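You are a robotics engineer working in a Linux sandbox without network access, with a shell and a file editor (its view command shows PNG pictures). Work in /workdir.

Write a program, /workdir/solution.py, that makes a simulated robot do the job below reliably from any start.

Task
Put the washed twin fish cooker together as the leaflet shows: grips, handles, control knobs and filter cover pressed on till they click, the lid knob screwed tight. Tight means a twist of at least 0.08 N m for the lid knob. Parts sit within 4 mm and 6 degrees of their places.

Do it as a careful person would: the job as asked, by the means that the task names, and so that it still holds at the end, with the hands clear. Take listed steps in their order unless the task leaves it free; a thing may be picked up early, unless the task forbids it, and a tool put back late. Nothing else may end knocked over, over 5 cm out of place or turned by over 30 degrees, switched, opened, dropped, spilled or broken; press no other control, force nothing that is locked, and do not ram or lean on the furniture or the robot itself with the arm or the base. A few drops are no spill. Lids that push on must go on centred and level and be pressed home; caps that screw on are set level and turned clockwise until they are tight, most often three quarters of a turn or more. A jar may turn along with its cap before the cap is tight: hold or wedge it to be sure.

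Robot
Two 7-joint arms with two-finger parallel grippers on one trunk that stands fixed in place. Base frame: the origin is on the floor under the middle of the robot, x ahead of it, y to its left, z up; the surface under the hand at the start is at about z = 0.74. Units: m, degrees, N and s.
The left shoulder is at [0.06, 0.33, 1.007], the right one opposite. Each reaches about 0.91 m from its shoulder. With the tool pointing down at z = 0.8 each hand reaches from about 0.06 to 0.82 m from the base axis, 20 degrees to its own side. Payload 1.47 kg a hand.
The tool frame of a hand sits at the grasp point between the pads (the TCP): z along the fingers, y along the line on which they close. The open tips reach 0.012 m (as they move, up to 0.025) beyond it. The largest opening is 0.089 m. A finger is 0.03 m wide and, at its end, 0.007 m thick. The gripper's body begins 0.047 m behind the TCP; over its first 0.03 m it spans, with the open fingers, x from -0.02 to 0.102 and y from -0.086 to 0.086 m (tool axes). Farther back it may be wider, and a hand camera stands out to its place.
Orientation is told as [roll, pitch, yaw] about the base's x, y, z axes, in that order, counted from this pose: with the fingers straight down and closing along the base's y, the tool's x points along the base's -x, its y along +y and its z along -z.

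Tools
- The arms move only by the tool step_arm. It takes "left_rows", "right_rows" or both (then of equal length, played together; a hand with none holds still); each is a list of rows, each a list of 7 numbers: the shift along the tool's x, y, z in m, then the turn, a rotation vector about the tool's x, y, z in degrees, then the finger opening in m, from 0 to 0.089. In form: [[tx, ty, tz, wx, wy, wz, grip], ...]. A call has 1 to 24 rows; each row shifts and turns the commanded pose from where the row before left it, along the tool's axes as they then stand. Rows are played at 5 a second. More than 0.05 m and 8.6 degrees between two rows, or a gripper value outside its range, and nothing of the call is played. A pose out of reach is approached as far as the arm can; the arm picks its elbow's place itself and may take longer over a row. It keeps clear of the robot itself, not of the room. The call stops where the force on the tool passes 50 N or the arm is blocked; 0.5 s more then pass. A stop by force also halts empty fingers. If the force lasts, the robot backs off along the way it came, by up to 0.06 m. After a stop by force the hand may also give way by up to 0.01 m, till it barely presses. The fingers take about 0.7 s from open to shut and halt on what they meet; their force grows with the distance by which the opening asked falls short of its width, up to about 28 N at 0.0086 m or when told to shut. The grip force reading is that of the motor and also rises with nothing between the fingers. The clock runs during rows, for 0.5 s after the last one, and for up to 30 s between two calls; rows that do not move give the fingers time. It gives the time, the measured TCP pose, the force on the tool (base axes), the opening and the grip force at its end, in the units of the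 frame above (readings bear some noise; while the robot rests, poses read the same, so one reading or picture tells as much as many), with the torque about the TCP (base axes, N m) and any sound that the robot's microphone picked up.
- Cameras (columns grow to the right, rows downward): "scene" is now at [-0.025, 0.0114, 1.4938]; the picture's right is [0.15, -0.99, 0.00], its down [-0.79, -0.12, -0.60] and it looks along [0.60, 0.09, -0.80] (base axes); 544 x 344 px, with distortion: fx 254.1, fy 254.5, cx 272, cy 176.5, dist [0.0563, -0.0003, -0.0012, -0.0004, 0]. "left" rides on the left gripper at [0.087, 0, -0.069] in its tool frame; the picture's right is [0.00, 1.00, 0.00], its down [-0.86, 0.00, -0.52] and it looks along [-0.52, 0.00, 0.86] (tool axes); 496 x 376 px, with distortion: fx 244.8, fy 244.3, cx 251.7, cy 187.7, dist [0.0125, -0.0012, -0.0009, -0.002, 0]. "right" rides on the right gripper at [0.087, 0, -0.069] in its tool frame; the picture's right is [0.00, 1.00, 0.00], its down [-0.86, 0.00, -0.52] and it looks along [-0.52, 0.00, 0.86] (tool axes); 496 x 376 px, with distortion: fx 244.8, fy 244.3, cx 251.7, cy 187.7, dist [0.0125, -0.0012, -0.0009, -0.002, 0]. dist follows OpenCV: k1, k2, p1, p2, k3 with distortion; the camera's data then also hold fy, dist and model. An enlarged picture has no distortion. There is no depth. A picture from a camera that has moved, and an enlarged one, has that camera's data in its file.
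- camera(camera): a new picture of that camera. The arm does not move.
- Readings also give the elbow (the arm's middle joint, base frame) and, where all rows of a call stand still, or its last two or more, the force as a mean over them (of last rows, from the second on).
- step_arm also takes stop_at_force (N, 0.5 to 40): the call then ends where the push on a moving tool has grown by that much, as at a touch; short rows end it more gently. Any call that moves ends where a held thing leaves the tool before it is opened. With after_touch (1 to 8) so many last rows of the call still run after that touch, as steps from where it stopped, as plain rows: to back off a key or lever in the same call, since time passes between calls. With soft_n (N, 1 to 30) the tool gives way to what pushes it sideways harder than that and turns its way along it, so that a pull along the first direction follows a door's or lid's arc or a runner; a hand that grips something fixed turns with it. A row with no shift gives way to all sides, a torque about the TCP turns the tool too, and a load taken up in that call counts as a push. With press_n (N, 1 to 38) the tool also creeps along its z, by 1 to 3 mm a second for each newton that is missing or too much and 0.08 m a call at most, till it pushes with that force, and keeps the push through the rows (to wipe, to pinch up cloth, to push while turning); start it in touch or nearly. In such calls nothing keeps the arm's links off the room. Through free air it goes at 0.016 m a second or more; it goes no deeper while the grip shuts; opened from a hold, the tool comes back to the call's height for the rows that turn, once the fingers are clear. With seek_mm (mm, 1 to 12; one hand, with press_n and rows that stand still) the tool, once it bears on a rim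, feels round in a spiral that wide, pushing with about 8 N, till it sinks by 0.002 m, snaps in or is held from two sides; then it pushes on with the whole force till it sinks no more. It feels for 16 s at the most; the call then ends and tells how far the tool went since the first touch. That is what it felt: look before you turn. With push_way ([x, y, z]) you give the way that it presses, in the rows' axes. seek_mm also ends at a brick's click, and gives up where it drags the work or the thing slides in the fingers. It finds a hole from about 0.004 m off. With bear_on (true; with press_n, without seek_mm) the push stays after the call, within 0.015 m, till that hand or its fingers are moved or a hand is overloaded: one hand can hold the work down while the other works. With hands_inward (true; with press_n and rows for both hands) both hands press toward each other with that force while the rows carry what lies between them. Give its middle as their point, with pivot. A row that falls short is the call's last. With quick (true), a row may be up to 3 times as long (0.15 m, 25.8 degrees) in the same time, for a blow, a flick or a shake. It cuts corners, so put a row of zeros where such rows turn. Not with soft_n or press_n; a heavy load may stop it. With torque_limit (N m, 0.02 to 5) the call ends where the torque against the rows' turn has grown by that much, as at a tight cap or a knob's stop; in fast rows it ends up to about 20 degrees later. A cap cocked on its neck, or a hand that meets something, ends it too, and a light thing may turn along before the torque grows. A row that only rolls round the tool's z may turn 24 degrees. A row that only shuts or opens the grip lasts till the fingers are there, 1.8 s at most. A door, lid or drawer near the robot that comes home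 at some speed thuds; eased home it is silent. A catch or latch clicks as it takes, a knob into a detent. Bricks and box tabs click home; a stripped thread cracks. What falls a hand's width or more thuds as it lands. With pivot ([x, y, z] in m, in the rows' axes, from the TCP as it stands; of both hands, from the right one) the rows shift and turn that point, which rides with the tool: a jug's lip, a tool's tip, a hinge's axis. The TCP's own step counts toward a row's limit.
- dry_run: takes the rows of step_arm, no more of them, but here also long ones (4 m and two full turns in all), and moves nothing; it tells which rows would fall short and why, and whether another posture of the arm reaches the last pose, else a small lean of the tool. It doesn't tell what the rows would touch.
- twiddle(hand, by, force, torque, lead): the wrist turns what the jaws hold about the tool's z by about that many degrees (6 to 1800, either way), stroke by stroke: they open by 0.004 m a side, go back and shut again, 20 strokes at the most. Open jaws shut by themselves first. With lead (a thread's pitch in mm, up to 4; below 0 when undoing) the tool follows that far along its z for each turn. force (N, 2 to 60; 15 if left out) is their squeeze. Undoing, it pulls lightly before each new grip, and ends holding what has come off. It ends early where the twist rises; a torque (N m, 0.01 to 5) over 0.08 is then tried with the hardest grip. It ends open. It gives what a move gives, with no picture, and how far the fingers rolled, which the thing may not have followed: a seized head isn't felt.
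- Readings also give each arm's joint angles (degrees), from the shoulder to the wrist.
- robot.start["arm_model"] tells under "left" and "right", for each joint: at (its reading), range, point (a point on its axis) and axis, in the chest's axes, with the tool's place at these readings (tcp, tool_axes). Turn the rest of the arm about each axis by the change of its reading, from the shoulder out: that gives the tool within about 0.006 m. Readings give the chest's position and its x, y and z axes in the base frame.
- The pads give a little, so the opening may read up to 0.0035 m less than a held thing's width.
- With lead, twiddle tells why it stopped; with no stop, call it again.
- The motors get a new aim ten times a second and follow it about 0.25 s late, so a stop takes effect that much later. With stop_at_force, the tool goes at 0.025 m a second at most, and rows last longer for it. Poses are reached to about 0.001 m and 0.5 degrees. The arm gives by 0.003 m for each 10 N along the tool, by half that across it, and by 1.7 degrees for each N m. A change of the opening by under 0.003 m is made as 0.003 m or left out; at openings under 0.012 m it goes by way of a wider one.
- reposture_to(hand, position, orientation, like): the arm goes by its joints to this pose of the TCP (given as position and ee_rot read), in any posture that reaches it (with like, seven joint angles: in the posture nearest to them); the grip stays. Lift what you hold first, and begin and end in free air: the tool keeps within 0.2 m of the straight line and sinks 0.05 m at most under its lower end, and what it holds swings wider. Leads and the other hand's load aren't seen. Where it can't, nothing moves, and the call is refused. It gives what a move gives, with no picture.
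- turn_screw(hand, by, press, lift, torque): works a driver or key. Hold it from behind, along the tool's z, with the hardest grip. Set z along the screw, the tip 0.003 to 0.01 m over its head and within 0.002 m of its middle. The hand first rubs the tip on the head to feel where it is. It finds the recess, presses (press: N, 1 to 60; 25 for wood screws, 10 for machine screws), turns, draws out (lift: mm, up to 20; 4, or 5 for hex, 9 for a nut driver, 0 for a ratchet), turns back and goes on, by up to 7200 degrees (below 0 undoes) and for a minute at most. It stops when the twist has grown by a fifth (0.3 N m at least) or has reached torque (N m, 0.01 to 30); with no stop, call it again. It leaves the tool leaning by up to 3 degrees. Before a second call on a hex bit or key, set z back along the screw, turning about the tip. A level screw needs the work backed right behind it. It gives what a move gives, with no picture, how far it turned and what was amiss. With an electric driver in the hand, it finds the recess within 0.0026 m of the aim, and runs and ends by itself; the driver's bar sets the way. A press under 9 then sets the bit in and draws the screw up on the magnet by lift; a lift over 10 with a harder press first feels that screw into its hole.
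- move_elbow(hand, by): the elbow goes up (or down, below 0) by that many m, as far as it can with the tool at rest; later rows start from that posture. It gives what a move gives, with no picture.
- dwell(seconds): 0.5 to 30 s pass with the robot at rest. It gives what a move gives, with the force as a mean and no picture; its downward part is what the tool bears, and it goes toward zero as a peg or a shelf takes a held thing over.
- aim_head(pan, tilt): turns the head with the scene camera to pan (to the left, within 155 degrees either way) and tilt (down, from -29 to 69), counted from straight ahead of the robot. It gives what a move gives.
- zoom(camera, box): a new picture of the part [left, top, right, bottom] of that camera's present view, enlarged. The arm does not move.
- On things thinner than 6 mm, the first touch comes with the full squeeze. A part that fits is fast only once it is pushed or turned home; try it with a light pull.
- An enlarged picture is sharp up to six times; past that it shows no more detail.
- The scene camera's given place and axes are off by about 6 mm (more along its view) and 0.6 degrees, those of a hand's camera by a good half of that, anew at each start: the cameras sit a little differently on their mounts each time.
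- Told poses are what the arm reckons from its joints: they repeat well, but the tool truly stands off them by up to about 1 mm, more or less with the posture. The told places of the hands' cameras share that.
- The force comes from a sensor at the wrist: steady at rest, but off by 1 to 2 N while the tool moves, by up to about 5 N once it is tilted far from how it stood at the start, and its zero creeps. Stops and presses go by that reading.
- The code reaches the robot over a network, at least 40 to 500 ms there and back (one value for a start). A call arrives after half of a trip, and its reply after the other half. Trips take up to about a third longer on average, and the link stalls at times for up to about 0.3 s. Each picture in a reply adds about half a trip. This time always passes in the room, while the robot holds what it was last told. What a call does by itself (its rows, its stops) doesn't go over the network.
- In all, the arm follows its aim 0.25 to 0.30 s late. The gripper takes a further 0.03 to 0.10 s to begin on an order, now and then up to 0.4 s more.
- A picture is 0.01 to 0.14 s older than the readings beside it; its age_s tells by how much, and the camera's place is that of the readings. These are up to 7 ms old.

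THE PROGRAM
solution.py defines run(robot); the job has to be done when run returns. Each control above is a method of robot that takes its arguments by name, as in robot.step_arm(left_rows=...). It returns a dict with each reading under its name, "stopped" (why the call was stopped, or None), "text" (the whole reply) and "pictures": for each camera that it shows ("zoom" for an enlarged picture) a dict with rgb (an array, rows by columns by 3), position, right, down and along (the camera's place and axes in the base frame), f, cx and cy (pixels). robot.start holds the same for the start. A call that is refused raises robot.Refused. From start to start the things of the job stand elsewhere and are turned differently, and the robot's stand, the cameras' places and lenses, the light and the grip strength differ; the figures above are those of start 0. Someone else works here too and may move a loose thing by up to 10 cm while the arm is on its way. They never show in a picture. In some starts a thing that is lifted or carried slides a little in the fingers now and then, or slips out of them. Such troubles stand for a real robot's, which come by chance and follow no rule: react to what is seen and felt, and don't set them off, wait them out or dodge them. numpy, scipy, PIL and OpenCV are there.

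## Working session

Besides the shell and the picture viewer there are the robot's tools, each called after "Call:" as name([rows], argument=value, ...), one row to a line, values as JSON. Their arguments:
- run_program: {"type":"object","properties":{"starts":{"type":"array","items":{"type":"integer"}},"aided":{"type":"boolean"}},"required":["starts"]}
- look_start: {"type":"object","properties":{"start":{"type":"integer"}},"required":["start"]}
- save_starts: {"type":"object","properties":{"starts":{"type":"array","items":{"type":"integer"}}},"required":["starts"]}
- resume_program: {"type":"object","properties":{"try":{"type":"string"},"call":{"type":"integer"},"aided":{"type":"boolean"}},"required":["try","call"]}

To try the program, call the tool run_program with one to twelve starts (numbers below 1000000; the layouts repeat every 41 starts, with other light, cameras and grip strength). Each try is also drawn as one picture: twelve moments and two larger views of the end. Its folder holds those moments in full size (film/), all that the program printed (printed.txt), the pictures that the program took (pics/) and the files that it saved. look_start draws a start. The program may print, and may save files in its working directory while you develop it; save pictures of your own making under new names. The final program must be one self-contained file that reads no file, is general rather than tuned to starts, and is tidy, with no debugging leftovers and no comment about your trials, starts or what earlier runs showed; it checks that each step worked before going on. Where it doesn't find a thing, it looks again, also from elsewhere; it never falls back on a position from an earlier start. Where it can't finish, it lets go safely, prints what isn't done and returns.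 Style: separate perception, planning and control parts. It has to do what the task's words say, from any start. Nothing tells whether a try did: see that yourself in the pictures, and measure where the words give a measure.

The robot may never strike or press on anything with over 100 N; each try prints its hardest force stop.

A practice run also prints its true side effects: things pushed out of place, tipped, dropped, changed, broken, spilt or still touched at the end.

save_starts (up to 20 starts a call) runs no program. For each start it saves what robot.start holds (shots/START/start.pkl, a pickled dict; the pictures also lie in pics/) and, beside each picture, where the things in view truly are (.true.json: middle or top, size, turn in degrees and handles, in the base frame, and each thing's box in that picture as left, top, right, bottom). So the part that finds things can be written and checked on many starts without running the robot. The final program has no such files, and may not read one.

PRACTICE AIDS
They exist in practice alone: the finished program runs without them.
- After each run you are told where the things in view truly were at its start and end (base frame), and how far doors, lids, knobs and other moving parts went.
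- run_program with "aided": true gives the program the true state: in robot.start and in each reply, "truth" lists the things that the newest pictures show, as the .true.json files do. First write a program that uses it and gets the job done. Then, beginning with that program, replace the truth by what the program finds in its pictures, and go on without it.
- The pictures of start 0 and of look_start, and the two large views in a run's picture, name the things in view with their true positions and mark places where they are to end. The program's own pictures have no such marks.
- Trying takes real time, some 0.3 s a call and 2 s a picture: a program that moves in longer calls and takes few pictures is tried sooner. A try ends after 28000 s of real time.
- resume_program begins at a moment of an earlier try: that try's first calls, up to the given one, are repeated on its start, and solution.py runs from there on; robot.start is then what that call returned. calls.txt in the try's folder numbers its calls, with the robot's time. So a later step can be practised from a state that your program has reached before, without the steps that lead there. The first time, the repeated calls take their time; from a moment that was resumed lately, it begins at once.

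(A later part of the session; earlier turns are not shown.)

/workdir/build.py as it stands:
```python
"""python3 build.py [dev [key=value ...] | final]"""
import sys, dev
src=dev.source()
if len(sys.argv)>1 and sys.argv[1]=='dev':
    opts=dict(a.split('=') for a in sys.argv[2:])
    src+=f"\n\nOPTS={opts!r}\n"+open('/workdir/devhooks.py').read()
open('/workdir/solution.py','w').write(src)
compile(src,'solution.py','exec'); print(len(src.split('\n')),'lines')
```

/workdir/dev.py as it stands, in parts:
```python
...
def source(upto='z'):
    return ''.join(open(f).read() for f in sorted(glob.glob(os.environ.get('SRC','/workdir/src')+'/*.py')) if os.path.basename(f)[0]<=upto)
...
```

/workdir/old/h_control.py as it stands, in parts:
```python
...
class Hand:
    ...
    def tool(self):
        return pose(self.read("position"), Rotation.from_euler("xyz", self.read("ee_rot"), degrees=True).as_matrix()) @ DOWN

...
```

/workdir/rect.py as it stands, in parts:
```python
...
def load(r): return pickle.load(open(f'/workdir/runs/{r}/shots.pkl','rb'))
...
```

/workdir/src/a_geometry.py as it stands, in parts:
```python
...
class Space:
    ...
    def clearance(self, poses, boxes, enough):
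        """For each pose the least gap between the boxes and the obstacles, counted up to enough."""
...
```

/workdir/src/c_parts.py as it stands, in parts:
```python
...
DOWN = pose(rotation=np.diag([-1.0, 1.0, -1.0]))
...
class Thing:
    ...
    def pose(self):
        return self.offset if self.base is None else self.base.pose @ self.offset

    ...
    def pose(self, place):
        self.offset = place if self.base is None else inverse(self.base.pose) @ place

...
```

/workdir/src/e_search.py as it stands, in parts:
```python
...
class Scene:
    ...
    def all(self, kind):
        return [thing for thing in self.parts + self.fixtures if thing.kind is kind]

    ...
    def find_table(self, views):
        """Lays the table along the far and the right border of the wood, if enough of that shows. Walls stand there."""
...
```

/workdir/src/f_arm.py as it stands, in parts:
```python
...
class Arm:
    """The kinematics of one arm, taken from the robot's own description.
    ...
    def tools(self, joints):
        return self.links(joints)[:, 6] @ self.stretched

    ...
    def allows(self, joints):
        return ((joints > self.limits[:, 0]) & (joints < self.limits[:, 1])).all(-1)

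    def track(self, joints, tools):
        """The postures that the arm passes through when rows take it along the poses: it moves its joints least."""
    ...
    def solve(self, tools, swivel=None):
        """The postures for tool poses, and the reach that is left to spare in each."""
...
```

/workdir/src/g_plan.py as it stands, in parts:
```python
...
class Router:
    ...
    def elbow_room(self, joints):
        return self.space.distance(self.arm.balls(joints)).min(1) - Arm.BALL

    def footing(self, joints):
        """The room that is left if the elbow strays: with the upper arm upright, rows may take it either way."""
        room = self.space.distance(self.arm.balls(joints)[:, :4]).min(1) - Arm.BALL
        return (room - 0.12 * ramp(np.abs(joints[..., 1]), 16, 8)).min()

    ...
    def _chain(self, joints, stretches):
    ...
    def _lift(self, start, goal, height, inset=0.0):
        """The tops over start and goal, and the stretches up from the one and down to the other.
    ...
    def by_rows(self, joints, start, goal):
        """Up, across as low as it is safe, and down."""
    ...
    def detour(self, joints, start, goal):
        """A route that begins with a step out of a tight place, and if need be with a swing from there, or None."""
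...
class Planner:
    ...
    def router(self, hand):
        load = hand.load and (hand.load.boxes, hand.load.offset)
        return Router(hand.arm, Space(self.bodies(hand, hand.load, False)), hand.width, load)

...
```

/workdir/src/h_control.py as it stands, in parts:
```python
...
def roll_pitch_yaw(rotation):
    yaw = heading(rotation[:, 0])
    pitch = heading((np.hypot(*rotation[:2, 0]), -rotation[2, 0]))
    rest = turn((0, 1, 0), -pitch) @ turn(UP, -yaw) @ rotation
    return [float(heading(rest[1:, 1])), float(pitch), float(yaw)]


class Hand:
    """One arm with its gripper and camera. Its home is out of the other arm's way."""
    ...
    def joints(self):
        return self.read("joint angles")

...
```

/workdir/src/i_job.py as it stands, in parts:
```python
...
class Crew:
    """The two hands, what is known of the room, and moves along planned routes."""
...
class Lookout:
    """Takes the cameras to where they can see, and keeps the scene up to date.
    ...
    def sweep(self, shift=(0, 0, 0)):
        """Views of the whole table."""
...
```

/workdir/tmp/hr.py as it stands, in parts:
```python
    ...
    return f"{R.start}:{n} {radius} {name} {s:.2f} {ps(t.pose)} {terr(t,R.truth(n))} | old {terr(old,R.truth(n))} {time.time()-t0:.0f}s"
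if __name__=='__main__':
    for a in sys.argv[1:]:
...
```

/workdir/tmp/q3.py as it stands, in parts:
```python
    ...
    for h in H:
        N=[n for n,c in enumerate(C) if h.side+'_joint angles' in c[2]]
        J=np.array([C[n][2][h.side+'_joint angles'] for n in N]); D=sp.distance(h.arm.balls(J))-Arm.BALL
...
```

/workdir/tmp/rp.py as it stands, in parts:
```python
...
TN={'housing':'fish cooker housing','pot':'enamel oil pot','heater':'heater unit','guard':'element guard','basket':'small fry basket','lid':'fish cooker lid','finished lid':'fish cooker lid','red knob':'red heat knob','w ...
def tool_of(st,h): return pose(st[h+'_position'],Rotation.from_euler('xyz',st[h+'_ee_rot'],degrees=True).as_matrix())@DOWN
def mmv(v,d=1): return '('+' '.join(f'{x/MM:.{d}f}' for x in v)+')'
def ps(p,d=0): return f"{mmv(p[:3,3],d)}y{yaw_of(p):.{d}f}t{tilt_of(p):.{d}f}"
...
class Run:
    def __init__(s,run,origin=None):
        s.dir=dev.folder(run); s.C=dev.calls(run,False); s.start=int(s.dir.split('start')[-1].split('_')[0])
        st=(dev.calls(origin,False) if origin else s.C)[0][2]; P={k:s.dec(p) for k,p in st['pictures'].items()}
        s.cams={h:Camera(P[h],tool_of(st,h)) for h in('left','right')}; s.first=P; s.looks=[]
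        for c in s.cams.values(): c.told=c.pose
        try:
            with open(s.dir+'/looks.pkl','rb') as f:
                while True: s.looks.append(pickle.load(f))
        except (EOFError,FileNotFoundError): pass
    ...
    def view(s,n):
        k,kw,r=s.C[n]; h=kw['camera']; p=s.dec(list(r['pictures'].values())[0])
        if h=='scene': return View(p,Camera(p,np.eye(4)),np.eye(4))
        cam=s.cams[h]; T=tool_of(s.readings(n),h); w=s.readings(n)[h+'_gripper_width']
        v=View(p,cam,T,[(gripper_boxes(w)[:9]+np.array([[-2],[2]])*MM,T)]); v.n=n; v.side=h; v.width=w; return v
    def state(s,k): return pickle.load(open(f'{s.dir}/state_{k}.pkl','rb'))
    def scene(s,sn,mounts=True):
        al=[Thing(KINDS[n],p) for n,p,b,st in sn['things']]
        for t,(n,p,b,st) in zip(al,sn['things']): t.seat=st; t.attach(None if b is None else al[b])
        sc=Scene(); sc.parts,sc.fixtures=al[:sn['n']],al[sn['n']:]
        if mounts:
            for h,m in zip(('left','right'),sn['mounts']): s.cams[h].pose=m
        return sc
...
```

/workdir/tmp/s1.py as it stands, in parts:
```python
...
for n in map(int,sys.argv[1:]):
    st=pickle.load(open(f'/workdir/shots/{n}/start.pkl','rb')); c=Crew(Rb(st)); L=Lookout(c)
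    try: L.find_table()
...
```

```bash
cd /workdir/tmp; cat > mock.py <<'EOF'
"""kinematic mock of the robot for the survey's first sweep"""
from rp import *
exec(dev.source('i')) if 'Crew' not in globals() else None
class Mock:
    class Refused(Exception): pass
    def __init__(s,n,verbose=False):
        s.start=pickle.load(open(f'/workdir/shots/{n}/start.pkl','rb')); s.r=dict(s.start); s.r['text']=''; s.r['stopped']=None; s.v=verbose
        s.arms={h:Arm(s.start,h,(0,)) for h in('left','right')}
    def put(s,h,tool,j):
        s.r=dict(s.r); s.r[h+'_position']=tool[:3,3].tolist(); s.r[h+'_ee_rot']=roll_pitch_yaw((tool@DOWN)[:3,:3]); s.r[h+'_joint angles']=list(j)
        if s.v: print('   ',h,ps(tool),np.round(j))
        return s.r
    def reposture_to(s,hand,position,orientation,like):
        return s.put(hand,pose(position,Rotation.from_euler('xyz',orientation,degrees=True).as_matrix())@DOWN,like)
    def step_arm(s,**k):
        for h in('left','right'):
            if h+'_rows' in k:
                t=tool_of(s.r,h); T=[]
                for row in k[h+'_rows']:
                    t=t@pose(row[:3],Rotation.from_rotvec(row[3:6],degrees=True).as_matrix()); T.append(t)
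                s.r=dict(s.r); s.r[h+'_gripper_width']=row[6]
                s.put(h,t,s.arms[h].track(np.array(s.r[h+'_joint angles']),T)[-1])
        return s.r
    def camera(s,camera): return {'pictures':{camera:s.start['pictures'][camera]}}
    def zoom(s,camera,box): return {'pictures':{'zoom':s.start['pictures'][camera]}}
    def aim_head(s,**k): return s.r
if __name__=='__main__':
    m=Mock(int(sys.argv[1]),True); crew=Crew(m); L=Lookout(crew); L.find_table()
    print([(f.kind.name,ps(f.pose)) for f in crew.scene.fixtures]); print(crew.right.arm.shoulder, ps(crew.right.home), ps(crew.right.pose))
    Hand.look=lambda self,p=None: print('look')
    try: L.sweep()
    except Setback as e: print(e)
    h=crew.right; r=crew.planner.router(h); print('home clearance',r.clearance(h.home,0.1),'now',r.clearance(h.pose,0.1), r.elbow_room(h.joints), r.footing(h.joints))
    for sw in h.arm.swivels:
        j=h.arm.solve(h.home,sw)[0]; print(sw,np.round(j),r.elbow_room(j),r.footing(j))
EOF
export OMP_NUM_THREADS=1 OPENBLAS_NUM_THREADS=1; time python mock.py 302; grep -n "WALL\|UNSEEN\|^TABLE" ../src/c_parts.py; python - <<'EOF'
import json
for f in ['scene']:
    d=json.load(open(f'/workdir/shots/302/pics/000_{f}.true.json'))
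    for t in d['things']: print(t['name'],t['centre'],t['yaw'])
    print({k:v for k,v in d.items() if k!='things'})
EOF
```

```text
[('table', '(606 284 710)y-1t0'), ('wall', '(606 284 710)y-1t0'), ('unseen things', '(606 284 710)y-1t0')]
[ 0.060132 -0.329976  1.0071  ] (500 -240 1557)y-17t90 (432 -167 1059)y-180t180
    left (470 620 1157)y35t160 [-35. -10.  -0. 103.   0.  67.  -0.]
    right (659 -58 1088)y24t152 [ 77.  28. -67.  88.  36.  55. -20.]
look
look
    right (659 -58 1108)y24t152 [ 76.  28. -68.  85.  35.  58. -19.]
    right (635 -302 1108)y3t152 [  95.   17. -101.  106.   24.   51.  -16.]
    right (635 -302 1088)y3t152 [  95.   16. -100.  109.   25.   48.  -16.]
look
look
    right (635 -302 1108)y3t152 [  95.   16. -101.  106.   24.   51.  -16.]
    right (376 -268 1108)y11t152 [ 142.   64. -154.  143.   39.   75.  -34.]
    right (376 -268 1088)y11t152 [ 143.   65. -153.  146.   40.   72.  -35.]
look
look
    right (376 -268 1159)y11t152 [ 140.   60. -157.  133.   36.   80.  -33.]
    right (500 -240 1557)y-1t90 [ 135.   36. -151.   93.   62.   36.  -37.]
    left (386 68 1088)y-39t152 [ 39. -33.   0. 138.   0.  47.  -0.]
look
look
    left (577 256 1088)y-8t152 [  8. -12.   0. 121.   0.  44.  -0.]
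look
look
    left (341 480 1088)y28t152 [-28. -55.  -0. 149.   0.  58.  -0.]
look
look
    left (562 618 1088)y30t152 [-30.  -1.   0. 109.   0.  44.  -0.]
look
look
    left (412 747 1088)y50t152 [-50.  -8.  -0. 116.   0.  44.  -0.]
look
look
home clearance [0.1] now [0.1] [0.11097969] 0.11097968660629043
30 [[-26. -32.  22.  95.  42.  27. -27.]] [0.05558059] 0.05558059122674299
44 [[-41. -35.  28.  94.  58.  34. -35.]] [0.09935882] 0.09935881571318467
17 [[-10. -29.  14.  97.  25.  22. -17.]] [0.0171559] 0.01715590399673541
3:TABLE_TOP, MAT_TOP = 0.740, 0.748
294:TABLE = Kind("table", slab_shape(800, 1500, 30, WOOD), 180, fixed=True)
300:WALL = Kind("wall", block_shape((-1500, 1500, -1000, -750, -710, 1500), (400, 650, -1000, 1500, -710, 1500)), 360)
301:UNSEEN = Kind("unseen things", block_shape((-400, 400, -750, 750, 30, 210), (220, 400, -750, 750, 210, 300)), 360)
fish cooker housing [0.573, 0.275, 0.802] -91.0
enamel oil pot [0.482, 0.826, 0.798] 4.0
heater unit [0.508, 0.588, 0.817] -86.0
element guard [0.514, -0.278, 0.778] -15.0
small fry basket [0.281, -0.028, 0.795] -14.0
small fry basket [0.289, -0.268, 0.795] 0.0
drip cup [0.262, 0.722, 0.768] -75.0
fish cooker lid [0.486, -0.055, 0.763] 0.0
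grease filter [0.69, -0.13, 0.752] 0.0
charcoal filter [0.69, -0.2, 0.752] 0.0
red heat knob [0.324, 0.866, 0.756] -71.0
white timer knob [0.29, 0.784, 0.756] -83.0
basket handle [0.663, -0.013, 0.757] 0.0
side grip [0.264, 0.417, 0.752] 55.0
basket handle [0.717, -0.013, 0.757] 0.0
side grip [0.287, 0.59, 0.76] -139.0
{'time_s': 0.0}
real	0m2.323s
user	0m1.803s
sys	0m0.201s
```

```bash
cd /workdir; sed -n 120,200p devhooks.py; python build.py dev cap=0 upto=0 secs=100
```

```text
    def _(old,self,*a): old(self,*a); self.mounted=D.mounted; self.clicked_on=D.clicked
    @hook(Fitter,'mount')
    def _(old,self,step):
        if [s is step for s in STEPS].index(True)>=int(OPTS['step']): old(self,step)
def exp_flip(robot):
    crew=Crew(robot); lookout=Lookout(crew); F=Fitter(crew,lookout); D.fitter=F; lookout.survey(); S=crew.scene; P=crew.planner
    pickle.dump(snap(),open('state_0.pkl','wb'))
    n=int(os.getcwd().split('start')[-1]) if 'start' in os.getcwd() else int(abs(robot.start['left_position'][0])*1e4)
    groups=[(RED_KNOB,GRIP,COVER),(WHITE_KNOB,HANDLE,CUP),(COVER,HANDLE,GRIP)]
    def seat_of(step): return (S.all(HOUSING)[0].pose if step.base is HOUSING else seat_of([s for s in STEPS if s.part is step.base][0]))@pose(np.array(step.seat)*MM)
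    def flip(t): t.pose=t.pose@about(t.hull.mean(1)[0],turn((0,1,0),180))
    for kind in groups[n%3]:
        t=min(S.all(kind),key=lambda t:np.linalg.norm(t.middle-crew.left.arm.shoulder)); step=[s for s in STEPS if s.part is kind][0]; seat=seat_of(step)
        T('STEP',0,kind.name)
        try:
            lookout.look_round(t,.03); 
            if t.pose[2,2]<0: flip(t)
            for really_up in (True,False):
                flip(t)
                def check(hand,thing):
                    if really_up: flip(thing)
                    V=[hand.look(),hand.look(thing.corners)]; S.refind(thing,V,.12) if really_up else S.measure(thing,V)
                    if really_up: flip(thing)
                lookout.check_on=check
                for _ in range(4):
                    plan=P.transfer(t,step,seat,True)
                    if not F.take(plan,t): continue
                    passed=plan.taken_by
                    if passed: plan=F.pass_on(plan,t,step,seat)
                    F.put_down(plan,t)
                    if passed: break
                T('FLIPPED',kind.name,really_up); b=t.pose; lookout.look_round(t,.03)
                if t.pose[2,2]<0: flip(t)
        except Setback:
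            F.recover()
    for h in P.hands: crew.park(h)
import os
_run=globals()['exp_'+OPTS['exp']] if 'exp' in OPTS else run
def run(robot):
    D.rec=dev.Recorder(robot); D.log=open('trace.txt','w'); D.looks=open('looks.pkl','wb'); D.setbacks=[]; D.t0=time.time(); D.crew=D.fitter=None
    try: _run(D.rec)
    except Exception: T(traceback.format_exc()); print(traceback.format_exc()[-100:])
    T('END',f'real {time.time()-D.t0:.0f}s'); print(f'real {time.time()-D.t0:.0f}s',D.setbacks[:8])
    pickle.dump(snap(),open('state_end.pkl','wb'))
@hook(Scene,'tell_twins')
def _(old,self,t,views):
    b=t.pose; old(self,t,views)
    if t.kind.mark: T('  twins',len(views),ps(b),'->',ps(t.pose),terr(t)); keep('twins '+t.kind.name,views)
if 'stress' in OPTS:
    D.count=None; D.rng=None
    @hook(Hand,'hold')
    def _(old,self,thing):
        old(self,thing); D.count=None
        if D.rng is None: D.rng=np.random.default_rng(int(abs(self.link.robot.start['left_position'][0])*1e4)+int(OPTS.get('seed',0)))
        if thing and thing.kind is not HEATER and D.rng.random()<float(OPTS.get('late',OPTS['stress']) if len(D.fitter.mounted)>9 else OPTS['stress']): D.count=int(D.rng.integers(6,34))
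    @hook(Hand,'play')
    def _(old,self,steps,**o):
        if D.count is None or not self.load or o or len(steps)<4: return old(self,steps,**o)
        if D.count>len(steps)-2: D.count-=len(steps)-2; return old(self,steps,**o)
        k=D.count; D.count=None; w=min(self.width+0.012,WIDEST)
        rows=[[*map(float,s),float(self.opening if i<k else w)] for i,s in enumerate(steps[:k+2])]
        T('STRESS',self.load.kind.name,ps(self.load.pose))
        self.link.call('step_arm',**{f'{self.side}_rows':rows}); old(self,[np.zeros(6)])
        raise Setback('stress: the held thing left the tool')
@hook(Fitter,'point')
def _(old,self,hand,knob,seat):
    b=hand.pose; old(self,hand,knob,seat); T('  point',dv(hand.pose,b),dv(knob.pose,seat),terr(knob))
@hook(Scene,'confirm')
def _(old,self,thing,views):
    b=thing.pose; s=old(self,thing,views); T('  confirm',thing.kind.name,f'{s:.2f}',ps(thing.pose),dv(thing.pose,b),terr(thing)); keep('confirm '+thing.kind.name,views); return s

@hook(Scene,'scan')
def _(old,self,t,views):
    b=t.pose; old(self,t,views); T('  scan',f"{len(views)} {D.share:.2f} {dv(t.pose,b)}{terr(t)}",'due',dv(t.pose,t.due,t.base.pose)); keep('scan guard',views)
@hook(Fitter,'lift_lid')
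def _(old,self):
    T('LIFT LID'); old(self); T('LIFTED')
if 'guard' in OPTS:
    MODE=int(os.getcwd().split('start')[-1].split('_')[0])%4 if 'start' in os.getcwd() else None
    @hook(Fitter,'mount')
    def _(old,self,step):
3399 lines
```

Call:
run_program(starts=[302])

```text
start 302: the program ran to its end; ended at 46 s after 26 calls; force stops 0; side effects: none; picture: runs/048_start302/film.png
truly, at the start (base frame, m): fish cooker housing middle [0.573, 0.275, 0.802], turned -91.0 degrees; enamel oil pot middle [0.482, 0.826, 0.798], turned 4.0 degrees; heater unit middle [0.508, 0.588, 0.817], turned -86.0 degrees; element guard middle [0.514, -0.278, 0.778], turned -15.0 degrees; small fry basket middle [0.281, -0.028, 0.795], turned -14.0 degrees; small fry basket middle [0.289, -0.268, 0.795], turned 0.0 degrees; drip cup middle [0.262, 0.722, 0.768], turned -75.0 degrees; fish cooker lid middle [0.486, -0.055, 0.763], turned 0.0 degrees; grease filter middle [0.69, -0.13, 0.752], turned 0.0 degrees; charcoal filter middle [0.69, -0.2, 0.752], turned 0.0 degrees; red heat knob middle [0.324, 0.866, 0.756], turned -71.0 degrees; white timer knob middle [0.29, 0.784, 0.756], turned -83.0 degrees; basket handle middle [0.663, -0.013, 0.757], turned 0.0 degrees; side grip middle [0.264, 0.417, 0.752], turned 55.0 degrees; basket handle middle [0.717, -0.013, 0.757], turned 0.0 degrees; side grip middle [0.287, 0.59, 0.76], turned -139.0 degrees
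truly, at the end (base frame, m): fish cooker housing middle [0.573, 0.275, 0.802], turned -91.0 degrees; enamel oil pot middle [0.482, 0.826, 0.798], turned 4.0 degrees; heater unit middle [0.508, 0.588, 0.817], turned -86.0 degrees; element guard middle [0.514, -0.278, 0.778], turned -15.0 degrees; small fry basket middle [0.281, -0.028, 0.795], turned -14.0 degrees; small fry basket middle [0.289, -0.268, 0.795], turned 0.0 degrees; drip cup middle [0.262, 0.722, 0.768], turned -75.0 degrees; fish cooker lid middle [0.486, -0.055, 0.763], turned 0.0 degrees; grease filter middle [0.69, -0.13, 0.752], turned 0.0 degrees; charcoal filter middle [0.69, -0.2, 0.752], turned 0.0 degrees; white timer knob middle [0.29, 0.784, 0.756], turned -83.0 degrees; basket handle middle [0.663, -0.013, 0.757], turned 0.0 degrees; side grip middle [0.264, 0.417, 0.752], turned 55.0 degrees; basket handle middle [0.717, -0.013, 0.757], turned 0.0 degrees; side grip middle [0.287, 0.59, 0.76], turned -139.0 degrees; filter cover middle [0.69, -0.278, 0.754], turned 0.0 degrees
Stopped: 'dev cap'. Not mounted: drip cup, side grip, side grip, pot, heater, red knob, white knob, guard, basket, basket, handle, handle, lid, grease filter, charcoal filter, lid knob, filter cover
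                                                      ^^^^^^^^^^^^^^^^^^^^^^^^^
KeyError: 'dev cap'

real 103s []
```

```bash
cd /workdir/tmp; export OMP_NUM_THREADS=1 OPENBLAS_NUM_THREADS=1; cp ../old/solution_046.py ../solution.py; python - <<'EOF'
from rp import *
R=Run('048_start302')
for n,(k,kw,r) in enumerate(R.C):
    if 'right_position' in r: print(n,k,kw.get('hand'),r['clock'],ps(tool_of(r,'right')),r['right_joint angles'],r['right_elbow'],kw.get('like') and np.round(kw['like']), 'L',ps(tool_of(r,'left')))
S=R.scene(R.state('end')); print([(f.kind.name,ps(f.pose)) for f in S.fixtures])
EOF
cat ../runs/046_start302/pics/004_right.json; echo; cat ../runs/046_start302/pics/000_scene.json; echo;  cat ../runs/048_start302/pics/000_scene.json
```

```text
0 start None 0.0 (432 -167 1059)y-180t180 [52.8, -16.1, -25.3, 116.7, -7.0, 78.0, -150.2] [0.0558, -0.3721, 1.3019] None L (430 174 1030)y-180t180
1 reposture_to left 4.1 (432 -167 1059)y-180t180 [52.8, -16.1, -25.3, 116.7, -7.0, 78.0, -150.2] [0.0558, -0.3721, 1.3019] [-35. -10.  -0. 103.   0.  67.  -0.] L (470 620 1158)y35t160
2 reposture_to right 7.6 (659 -59 1089)y24t152 [74.8, 26.5, -64.2, 88.0, 32.8, 53.9, -18.6] [0.1452, -0.196, 1.2591] [ 77.  28. -67.  88.  36.  55. -20.] L (470 620 1157)y35t160
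5 step_arm None 11.0 (658 -58 1108)y24t152 [73.9, 26.2, -64.1, 84.8, 31.8, 56.8, -17.6] [0.1469, -0.1989, 1.26] None L (470 620 1157)y35t160
6 step_arm None 13.1 (637 -153 1108)y17t152 [89.4, 13.9, -79.8, 100.0, 20.5, 50.3, -13.5] [0.1131, -0.251, 1.289] None L (470 620 1157)y35t160
7 step_arm None 14.2 (636 -152 1088)y17t152 [88.9, 14.5, -78.8, 102.6, 21.2, 47.9, -13.5] [0.113, -0.2479, 1.288] None L (470 620 1157)y35t160
10 step_arm None 24.6 (580 -96 1088)y17t152 [120.3, 16.4, -102.4, 109.8, 19.2, 46.8, -5.2] [0.068, -0.2419, 1.2909] None L (470 620 1157)y35t160
11 step_arm None 25.9 (579 -96 1159)y17t152 [118.7, 16.2, -103.7, 98.1, 17.8, 58.3, -4.1] [0.0711, -0.2439, 1.2922] None L (470 620 1157)y35t160
12 step_arm None 29.6 (499 -239 1557)y-163t90 [147.5, 33.1, -155.1, 94.8, 50.2, 29.6, -31.7] [-0.0289, -0.247, 1.278] None L (470 620 1157)y35t160
13 step_arm None 30.8 (499 -239 1557)y-166t90 [147.5, 33.1, -155.0, 94.8, 50.2, 29.6, -31.7] [-0.0289, -0.247, 1.278] None L (470 620 1157)y35t160
14 reposture_to left 33.3 (500 -240 1557)y-164t90 [147.5, 33.0, -155.1, 94.8, 50.2, 29.6, -31.7] [-0.0289, -0.247, 1.279] [ 39. -33.   0. 138.   0.  47.  -0.] L (386 67 1087)y-39t152
17 reposture_to left 36.4 (500 -240 1557)y-164t90 [147.5, 33.0, -155.0, 94.7, 50.2, 29.6, -31.7] [-0.0289, -0.247, 1.279] [  8. -12.   0. 121.   0.  44.  -0.] L (577 256 1088)y-8t152
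20 reposture_to left 39.8 (500 -239 1557)y-167t90 [146.9, 33.2, -154.6, 94.7, 49.8, 29.4, -31.1] [-0.029, -0.2449, 1.2778] [-28. -55.  -0. 149.   0.  58.  -0.] L (342 479 1088)y28t152
23 reposture_to left 43.4 (500 -239 1557)y-166t90 [146.9, 33.2, -154.6, 94.7, 49.8, 29.4, -31.1] [-0.029, -0.2449, 1.2778] [-30.  -1.   0. 109.   0.  44.  -0.] L (562 619 1088)y30t152
26 reposture_to left 46.3 (500 -240 1557)y-168t90 [146.9, 33.2, -154.7, 94.8, 49.8, 29.5, -31.1] [-0.029, -0.2449, 1.2778] [-50.  -8.  -0. 116.   0.  44.  -0.] L (413 746 1088)y50t152
[('table', '(606 284 710)y-1t0'), ('wall', '(606 284 710)y-1t0'), ('unseen things', '(606 284 710)y-1t0')]
{"position": [0.6985, -0.0403, 1.1895], "right": [0.4114, -0.9115, -0.001], "down": [-0.91, -0.4108, 0.0567], "along": [-0.0522, -0.0224, -0.9984], "f": 244.8, "cx": 251.7, "cy": 187.7, "fy": 244.3, "dist": [0.0125, -0.0012, -0.0009, -0.002, 0], "model": "radial", "age_s": 0.038}
{"position": [-0.0317, 0.0212, 1.4881], "right": [0.2881, -0.9576, 0.0], "down": [-0.8024, -0.2414, -0.5458], "along": [0.5226, 0.1572, -0.8379], "f": 254.8, "cx": 272.0, "cy": 176.5, "fy": 255.2, "dist": [0.0563, -0.0003, -0.0012, -0.0004, 0], "model": "radial", "age_s": 0.041}
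{"position": [-0.0317, 0.0212, 1.4881], "right": [0.2881, -0.9576, 0.0], "down": [-0.8024, -0.2414, -0.5458], "along": [0.5226, 0.1572, -0.8379], "f": 254.8, "cx": 272.0, "cy": 176.5, "fy": 255.2, "dist": [0.0563, -0.0003, -0.0012, -0.0004, 0], "model": "radial", "age_s": 0.041}
```

```bash
cd /workdir/tmp; export OMP_NUM_THREADS=1 OPENBLAS_NUM_THREADS=1; cat > m2.py <<'EOF'
from mock import *
R=Run('048_start302')
m=Mock(302); crew=Crew(m); L=Lookout(crew); L.find_table()
crew.link.readings=m.r=dict(R.C[7][2])
h=crew.right; r=crew.planner.router(h)
print('now',r.clearance(h.pose,0.1), r.elbow_room(h.joints), r.footing(h.joints), h.arm.limits.tolist())
for rise,inset in ((0,0),(0,0.12),(0.07,0)):
    _,up,down=r._lift(h.pose,h.home,r.SWING_HEIGHT+rise,inset)
    first=r._chain(h.joints,[up]); print('first',first and np.round(first[0].joints[-1]))
    if not first: continue
    risen=first[0].joints[-1]
    for sw in h.arm.swivels:
        post=h.arm.solve(down[0][0],sw)[0][0]; print(' sw',sw,np.round(post),h.arm.allows(post),r.footing(post),bool(r._chain(post,[down])))
        vias=[np.r_[via[:6],(risen[6]+post[6])/2] for via in h.arm.vias]
        for stops in [[risen,post]]+[[risen,v,post] for v in vias]:
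            out=[]
            for a,b in itertools.pairwise(stops):
                J=np.linspace(a,b,int(np.abs(b-a).max()/4)+2); T=h.arm.tools(J); g=r.clearance(T,2*r.MARGIN)
                out.append(f'gap {g.min():.3f} ends {g[0]:.3f} {g[-1]:.3f} elbow {r.elbow_room(J).min():.3f} allows {h.arm.allows(J).all()}')
            print('    ',np.round(stops[1]),out)
print(bool(r.by_rows(h.joints,h.pose,h.home)), bool(r.detour(h.joints,h.pose,h.home)))
EOF
python m2.py
```

```text
now [0.1] [0.07668783] 0.054187833153443964 [[-167.0, 167.0], [-108.0, 110.0], [-167.0, 167.0], [-3.0, 173.0], [-167.0, 167.0], [-87.0, 170.0], [-167.0, 167.0]]
first [ 89.  14. -79. 103.  21.  48. -13.]
 sw 30 [-26. -32.  22.  95.  42.  27. -27.] True 0.05558059122674299 True
     [-26. -32.  22.  95.  42.  27. -27.] ['gap 0.021 ends 0.028 0.028 elbow -0.032 allows True']
     [  0.   0.   0. 100.   0.  70. -20.] ['gap 0.028 ends 0.028 0.028 elbow -0.010 allows True', 'gap 0.028 ends 0.028 0.028 elbow -0.010 allows True']
     [-33. -36.  34. 125.  28.  63. -20.] ['gap 0.028 ends 0.028 0.028 elbow -0.031 allows True', 'gap 0.028 ends 0.028 0.028 elbow 0.056 allows True']
     [-20. -30.  43. 119.  30.  61. -20.] ['gap 0.028 ends 0.028 0.028 elbow -0.016 allows True', 'gap 0.028 ends 0.028 0.028 elbow 0.056 allows True']
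     [-82. -24.  87.  96.  32.  62. -20.] ['gap 0.028 ends 0.028 0.028 elbow -0.005 allows True', 'gap 0.028 ends 0.028 0.028 elbow 0.056 allows True']
 sw 44 [-41. -35.  28.  94.  58.  34. -35.] True 0.09935881571318467 True
     [-41. -35.  28.  94.  58.  34. -35.] ['gap -0.019 ends 0.028 0.028 elbow -0.033 allows True']
     [  0.   0.   0. 100.   0.  70. -24.] ['gap 0.028 ends 0.028 0.028 elbow -0.010 allows True', 'gap 0.028 ends 0.028 0.028 elbow -0.010 allows True']
     [-33. -36.  34. 125.  28.  63. -24.] ['gap 0.028 ends 0.028 0.028 elbow -0.031 allows True', 'gap 0.028 ends 0.028 0.028 elbow 0.089 allows True']
     [-20. -30.  43. 119.  30.  61. -24.] ['gap 0.028 ends 0.028 0.028 elbow -0.016 allows True', 'gap 0.028 ends 0.028 0.028 elbow 0.071 allows True']
     [-82. -24.  87.  96.  32.  62. -24.] ['gap 0.028 ends 0.028 0.028 elbow -0.005 allows True', 'gap 0.028 ends 0.028 0.028 elbow 0.099 allows True']
 sw 17 [-10. -29.  14.  97.  25.  22. -17.] True 0.01715590399673541 True
     [-10. -29.  14.  97.  25.  22. -17.] ['gap 0.028 ends 0.028 0.028 elbow -0.035 allows True']
     [  0.   0.   0. 100.   0.  70. -15.] ['gap 0.028 ends 0.028 0.028 elbow -0.010 allows True', 'gap 0.028 ends 0.028 0.028 elbow -0.010 allows True']
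     [-33. -36.  34. 125.  28.  63. -15.] ['gap 0.028 ends 0.028 0.028 elbow -0.031 allows True', 'gap 0.028 ends 0.028 0.028 elbow 0.017 allows True']
     [-20. -30.  43. 119.  30.  61. -15.] ['gap 0.028 ends 0.028 0.028 elbow -0.016 allows True', 'gap 0.028 ends 0.028 0.028 elbow 0.017 allows True']
     [-82. -24.  87.  96.  32.  62. -15.] ['gap 0.028 ends 0.028 0.028 elbow -0.005 allows True', 'gap 0.028 ends 0.028 0.028 elbow 0.017 allows True']
first [ 89.  14. -79. 103.  21.  48. -13.]
 sw 30 [-26. -32.  22.  95.  42.  27. -27.] True 0.05558059122674299 True
     [-26. -32.  22.  95.  42.  27. -27.] ['gap 0.021 ends 0.028 0.028 elbow -0.032 allows True']
     [  0.   0.   0. 100.   0.  70. -20.] ['gap 0.028 ends 0.028 0.028 elbow -0.010 allows True', 'gap 0.028 ends 0.028 0.028 elbow -0.010 allows True']
     [-33. -36.  34. 125.  28.  63. -20.] ['gap 0.028 ends 0.028 0.028 elbow -0.031 allows True', 'gap 0.028 ends 0.028 0.028 elbow 0.056 allows True']
     [-20. -30.  43. 119.  30.  61. -20.] ['gap 0.028 ends 0.028 0.028 elbow -0.016 allows True', 'gap 0.028 ends 0.028 0.028 elbow 0.056 allows True']
     [-82. -24.  87.  96.  32.  62. -20.] ['gap 0.028 ends 0.028 0.028 elbow -0.005 allows True', 'gap 0.028 ends 0.028 0.028 elbow 0.056 allows True']
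 sw 44 [-41. -35.  28.  94.  58.  34. -35.] True 0.09935881571318467 True
     [-41. -35.  28.  94.  58.  34. -35.] ['gap -0.019 ends 0.028 0.028 elbow -0.033 allows True']
     [  0.   0.   0. 100.   0.  70. -24.] ['gap 0.028 ends 0.028 0.028 elbow -0.010 allows True', 'gap 0.028 ends 0.028 0.028 elbow -0.010 allows True']
     [-33. -36.  34. 125.  28.  63. -24.] ['gap 0.028 ends 0.028 0.028 elbow -0.031 allows True', 'gap 0.028 ends 0.028 0.028 elbow 0.089 allows True']
     [-20. -30.  43. 119.  30.  61. -24.] ['gap 0.028 ends 0.028 0.028 elbow -0.016 allows True', 'gap 0.028 ends 0.028 0.028 elbow 0.071 allows True']
     [-82. -24.  87.  96.  32.  62. -24.] ['gap 0.028 ends 0.028 0.028 elbow -0.005 allows True', 'gap 0.028 ends 0.028 0.028 elbow 0.099 allows True']
 sw 17 [-10. -29.  14.  97.  25.  22. -17.] True 0.01715590399673541 True
     [-10. -29.  14.  97.  25.  22. -17.] ['gap 0.028 ends 0.028 0.028 elbow -0.035 allows True']
     [  0.   0.   0. 100.   0.  70. -15.] ['gap 0.028 ends 0.028 0.028 elbow -0.010 allows True', 'gap 0.028 ends 0.028 0.028 elbow -0.010 allows True']
     [-33. -36.  34. 125.  28.  63. -15.] ['gap 0.028 ends 0.028 0.028 elbow -0.031 allows True', 'gap 0.028 ends 0.028 0.028 elbow 0.017 allows True']
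     [-20. -30.  43. 119.  30.  61. -15.] ['gap 0.028 ends 0.028 0.028 elbow -0.016 allows True', 'gap 0.028 ends 0.028 0.028 elbow 0.017 allows True']
     [-82. -24.  87.  96.  32.  62. -15.] ['gap 0.028 ends 0.028 0.028 elbow -0.005 allows True', 'gap 0.028 ends 0.028 0.028 elbow 0.017 allows True']
first [ 89.  14. -79. 102.  21.  48. -13.]
 sw 30 [-26. -32.  22.  95.  42.  27. -27.] True 0.05558059122674299 True
     [-26. -32.  22.  95.  42.  27. -27.] ['gap 0.021 ends 0.028 0.028 elbow -0.033 allows True']
     [  0.   0.   0. 100.   0.  70. -20.] ['gap 0.028 ends 0.028 0.028 elbow -0.010 allows True', 'gap 0.028 ends 0.028 0.028 elbow -0.010 allows True']
     [-33. -36.  34. 125.  28.  63. -20.] ['gap 0.028 ends 0.028 0.028 elbow -0.031 allows True', 'gap 0.028 ends 0.028 0.028 elbow 0.056 allows True']
     [-20. -30.  43. 119.  30.  61. -20.] ['gap 0.028 ends 0.028 0.028 elbow -0.016 allows True', 'gap 0.028 ends 0.028 0.028 elbow 0.056 allows True']
     [-82. -24.  87.  96.  32.  62. -20.] ['gap 0.028 ends 0.028 0.028 elbow -0.005 allows True', 'gap 0.028 ends 0.028 0.028 elbow 0.056 allows True']
 sw 44 [-41. -35.  28.  94.  58.  34. -35.] True 0.09935881571318467 True
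     [-41. -35.  28.  94.  58.  34. -35.] ['gap -0.019 ends 0.028 0.028 elbow -0.034 allows True']
     [  0.   0.   0. 100.   0.  70. -24.] ['gap 0.028 ends 0.028 0.028 elbow -0.010 allows True', 'gap 0.028 ends 0.028 0.028 elbow -0.010 allows True']
     [-33. -36.  34. 125.  28.  63. -24.] ['gap 0.028 ends 0.028 0.028 elbow -0.031 allows True', 'gap 0.028 ends 0.028 0.028 elbow 0.089 allows True']
     [-20. -30.  43. 119.  30.  61. -24.] ['gap 0.028 ends 0.028 0.028 elbow -0.016 allows True', 'gap 0.028 ends 0.028 0.028 elbow 0.071 allows True']
     [-82. -24.  87.  96.  32.  62. -24.] ['gap 0.028 ends 0.028 0.028 elbow -0.005 allows True', 'gap 0.028 ends 0.028 0.028 elbow 0.099 allows True']
 sw 17 [-10. -29.  14.  97.  25.  22. -17.] True 0.01715590399673541 True
     [-10. -29.  14.  97.  25.  22. -17.] ['gap 0.028 ends 0.028 0.028 elbow -0.035 allows True']
     [  0.   0.   0. 100.   0.  70. -15.] ['gap 0.028 ends 0.028 0.028 elbow -0.010 allows True', 'gap 0.028 ends 0.028 0.028 elbow -0.010 allows True']
     [-33. -36.  34. 125.  28.  63. -15.] ['gap 0.028 ends 0.028 0.028 elbow -0.031 allows True', 'gap 0.028 ends 0.028 0.028 elbow 0.017 allows True']
     [-20. -30.  43. 119.  30.  61. -15.] ['gap 0.028 ends 0.028 0.028 elbow -0.016 allows True', 'gap 0.028 ends 0.028 0.028 elbow 0.017 allows True']
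     [-82. -24.  87.  96.  32.  62. -15.] ['gap 0.028 ends 0.028 0.028 elbow -0.005 allows True', 'gap 0.028 ends 0.028 0.028 elbow 0.017 allows True']
False True
```

View /workdir/runs/046_start38/film.png

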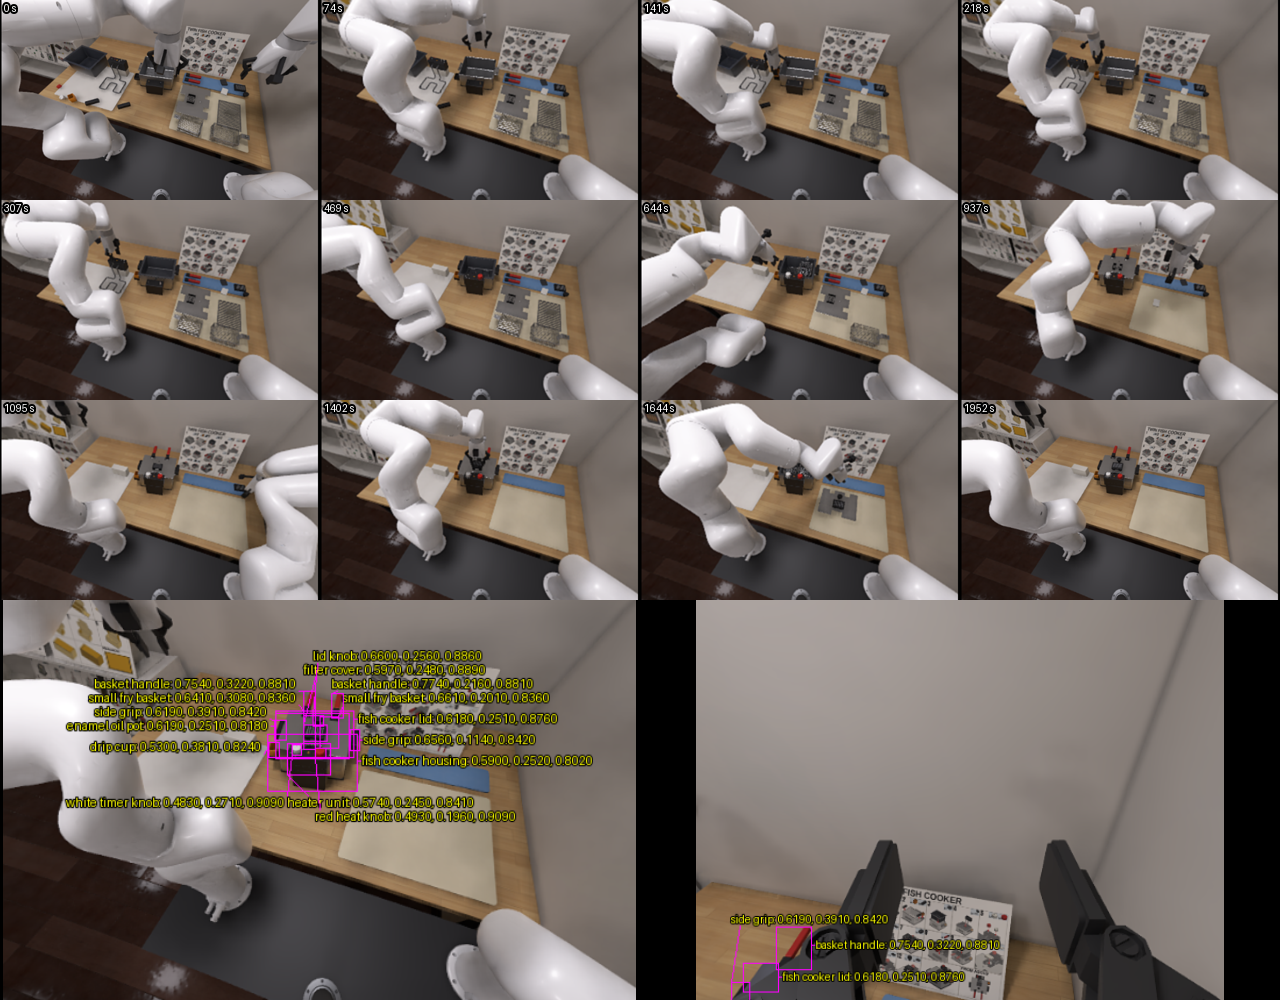

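View /workdir/runs/046_start39/film.png

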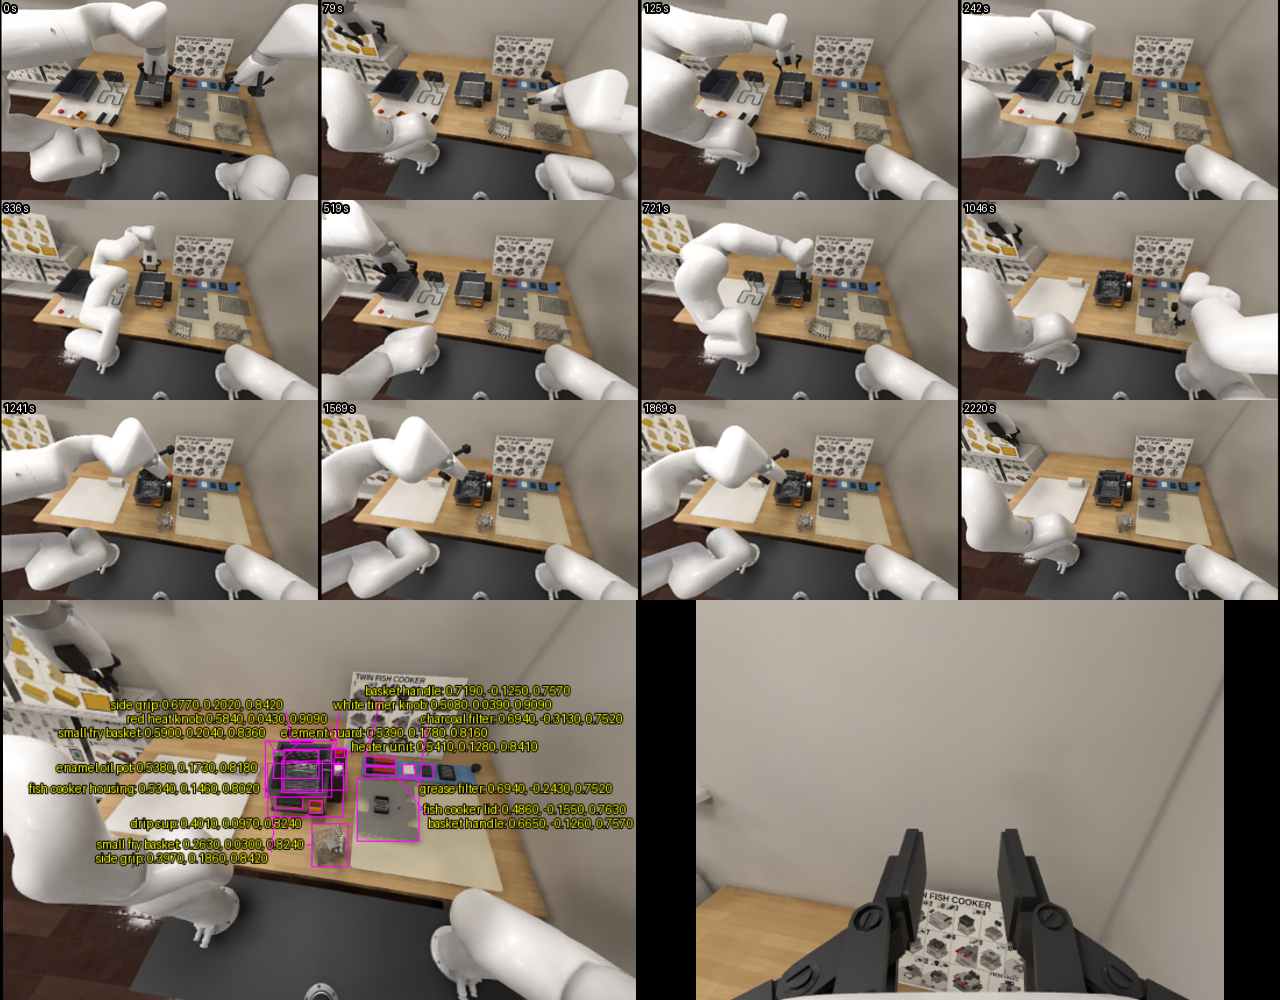

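```bash
cd /workdir; sed -n 1,135p src/c_parts.py
```

```text
TABLE_TOP, MAT_TOP = 0.740, 0.748
LID_SEAT, COVER_SEAT, LID_KNOB_SEAT = (0, 0, 93), (0, 22, 22), (0, -42, 11)
ROUND = 1e-6


def housing_shape():
    s = Shape(3)
    outer, inner = centred(240.0, 200.0, 12.0), centred(230, 190, 7)
    s.prism(outer, 16, 125, 2.0, SHINY, foot=False)
    s.walls(outer, inner, 16, 125)
    s.prism(centred(244.5, 204.5, 14.0), 6.2, 17.1, 4.0, shade=1)
    s.solid(-120, 120, -100, 100, 0, 14)
    s.block(-59.2, 59.2, 99, 155.1, 8, 94.5, 1, shade=1)
    s.tint(DARK, (-20, 0, 20), (120, 140), 94)
    for side in (-1, 1):
        s.post(side * 40.0, 132.2, 8.1, 94.5, 110, foot=False)
        s.paint(circle(1.8, side * 40.0, 132.2, 6), 115.4, 0)
        s.block(*sorted((side * 119, side * 150.7)), -59.1, 19.5, 82.1, 89.8, 0.7, crease=True)
        for y in (-45.7, 4.8):
            s.post(side * 140.8, y, 7.1, 89.8, 103.2, 0.5, foot=False, crease=True)
    holder, hollow = rectangle(119.2, 161.9, 44.1, 95.9, 4), rectangle(123.3, 159.5, 46.8, 93.6, 1.5)
    s.prism(holder, 61.4, 80.4, 1.2, shade=1)
    s.prism(hollow[::-1], 64, 80.4, 0.5, foot=False, crease=True)
    s.walls(holder, hollow, 61.4, 80.4)
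    s.solid(120, 162, 44, 96, 62, 64)
    return s


def pot_shape():
    s = Shape(4)
    flange, wall, inner = centred(245.4, 205.5), centred(225, 183.5, 7), centred(217, 177, 5)
    s.prism(flange, 98, 100)
    s.prism(inner[::-1], 0, 100, 0.5, foot=False, crease=True)
    s.walls(flange, inner, 98, 100)
    s.walls(wall, inner, 0, 98)
    s.solid(-109, 109, -89, 89, 0, 3)
    s.tint(DARK, (-60, 0, 60), (-40, 40), 3)
    return s


def heater_shape():
    s = Shape(3)
    s.block(-64.6, 64.6, 64.6, 112, 82.4, 128.2, 1.5, shade=1)
    s.solid(-64.6, 64.6, 64.6, 112, 63, 82.4)
    s.tint(DARK, (-58, -12, 12, 58), (72, 104), 128)
    for side in (-1, 1):
        s.post(side * 38, 88.2, 6, 128.2, 138, 0.8, foot=False, crease=True)
        for angle in range(-30, 211, 30):
            s.paint(rectangle(17, 22.2, -1.2, 1.2) @ turn(UP, angle)[:2, :2].T + (side * 38, 88.2), 128.2, -1)
        bends = [(21, 72, 108.5), (21, 32.4, 108.5), (21, 32.4, 10.2), (21, 2.7, 10.2), (82, 2.7, 10.2),
                 (82, -109, 10.2), (28, -109, 10.2), (28, -37, 10.2), (0, -37, 10.2)]
        s.tube(np.array(bends) * (side, 1, 1), 7.4, 10, 1)
        s.solid(side * 82 - 2, side * 82 + 2, -60, -50, 0, 8)
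    return s


def mark_shape(z, shade, *outlines):
    """Marks on a thing's top or, at height 0, holes in its underside."""
    s = Shape(0.7)
    for outline in outlines:
        s.paint(outline, z, shade, UP if z else -UP)
    return s


def grip_marks_shape():
    """The pin holes in a grip's underside, and the groove under its cap."""
    s = mark_shape(0, 1, circle(4.9, 0, -25), circle(4.9, 0, 25))
    for side in (-1, 1):
        s.line((11.5 * side, -35, 13.9), (11.5 * side, 35, 13.9), unit(np.array([side, 0, -0.05])),
               (side, 0, 0), 0.0, 1, True)
    return s


def knob_shape(colour):
    s = Shape(2)
    s.post(0, 0, 30, 0, 10.8, 0.5)
    s.post(0, 0, 29, 10.8, 17, 2, foot=False, crease=True)
    s.spacing = 1
    s.paint(rectangle(-1, 1, -13, -3), 17, 1)
    s.tint(colour, (-7, 7), (-5, 0, 5), 14)
    return s


def guard_shape():
    s = Shape(3)
    s.prism(centred(199.6, 139.4), 0, 3.0, 0.5)
    s.prism(centred(190.0, 129.8)[::-1], 0, 3.0, foot=False)
    s.solid(-100, 100, -70, 70, 0, 1)
    s.block(-2.0, 2.0, -30.0, 30.0, 3, 60.0, 1, foot=False)
    s.spacing = 26
    for slat in range(-8, 9):
        s.paint(centred(6.3, 129.8, 0, slat * 11.05), 2.0, 0)
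    return s


def basket_shape():
    s = Shape(3)
    rim, inner = centred(90.3, 130.1, 4), centred(86.3, 126.1, 1)
    s.prism(rim, 56, 59, 0.5)
    s.prism(inner[::-1], 56, 59, 0.5)
    s.walls(rim, inner, 0, 59)
    s.solid(-44, 44, -64, 64, 0, 2)
    s.block(-11.4, 11.4, -101.6, -63.6, 80, 83.4, 0.3)
    s.block(-11.4, 11.4, -66.6, -63.6, 59, 80, 0.3, foot=False)
    s.block(-3.9, 3.9, -94.7, -80.7, 83.4, 93.8, 1, foot=False, crease=True)
    return s


def lid_shape():
    s = Shape(3)
    half = [(35.7, -102.7), (35.7, -69.7), (70.3, -69.7), (70.3, -102.7), (122.7, -102.7), (122.7, 102.7),
            (33.5, 102.7), (33.5, 65.7)]
    s.prism(np.vstack([half, np.array(half)[::-1] * (-1, 1)]), 6.7, 10.5, 0.5)
    s.solid(-122.7, 122.7, -69.7, 65.7, 6.7, 10.5)
    s.solid(-35.7, 35.7, -102.7, -69.7, 6.7, 10.5)
    s.solid(-100, 100, -60, 60, 0, 6.7)
    for side in (-1, 1):
        s.solid(*sorted((side * 70.3, side * 122.7)), -102.7, -69.7, 6.7, 10.5)
        s.solid(*sorted((side * 33.5, side * 122.7)), 65.7, 102.7, 6.7, 10.5)
        frame = [(33, 25), (12.3, 25), (12.3, 22), (30, 22), (30, -22), (12.3, -22), (12.3, -25), (33, -25)]
        s.prism(np.array(frame) * side + (0, 22), 10.5, 28.9, 0.3, shade=1)
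        s.solid(*sorted((side * 30, side * 33)), -3, 47, 10.5, 28.9)
        for y in (-3, 44):
            s.solid(*sorted((side * 12.3, side * 33)), y, y + 3, 10.5, 28.9)
    for slot in range(6):
        s.paint(centred(3.9, 31.8, 0, (slot - 2.5) * 8.4, 22), 10.5, 1)
    s.post(0, -41.8, 5.8, 10.5, 21.7, 0.8, foot=False, crease=True)
    s.tint(GREY, (-90, -55, 55, 90), (-50, 0, 50), 10)
    return s


def cup_shape():
    s = Shape(2)
```

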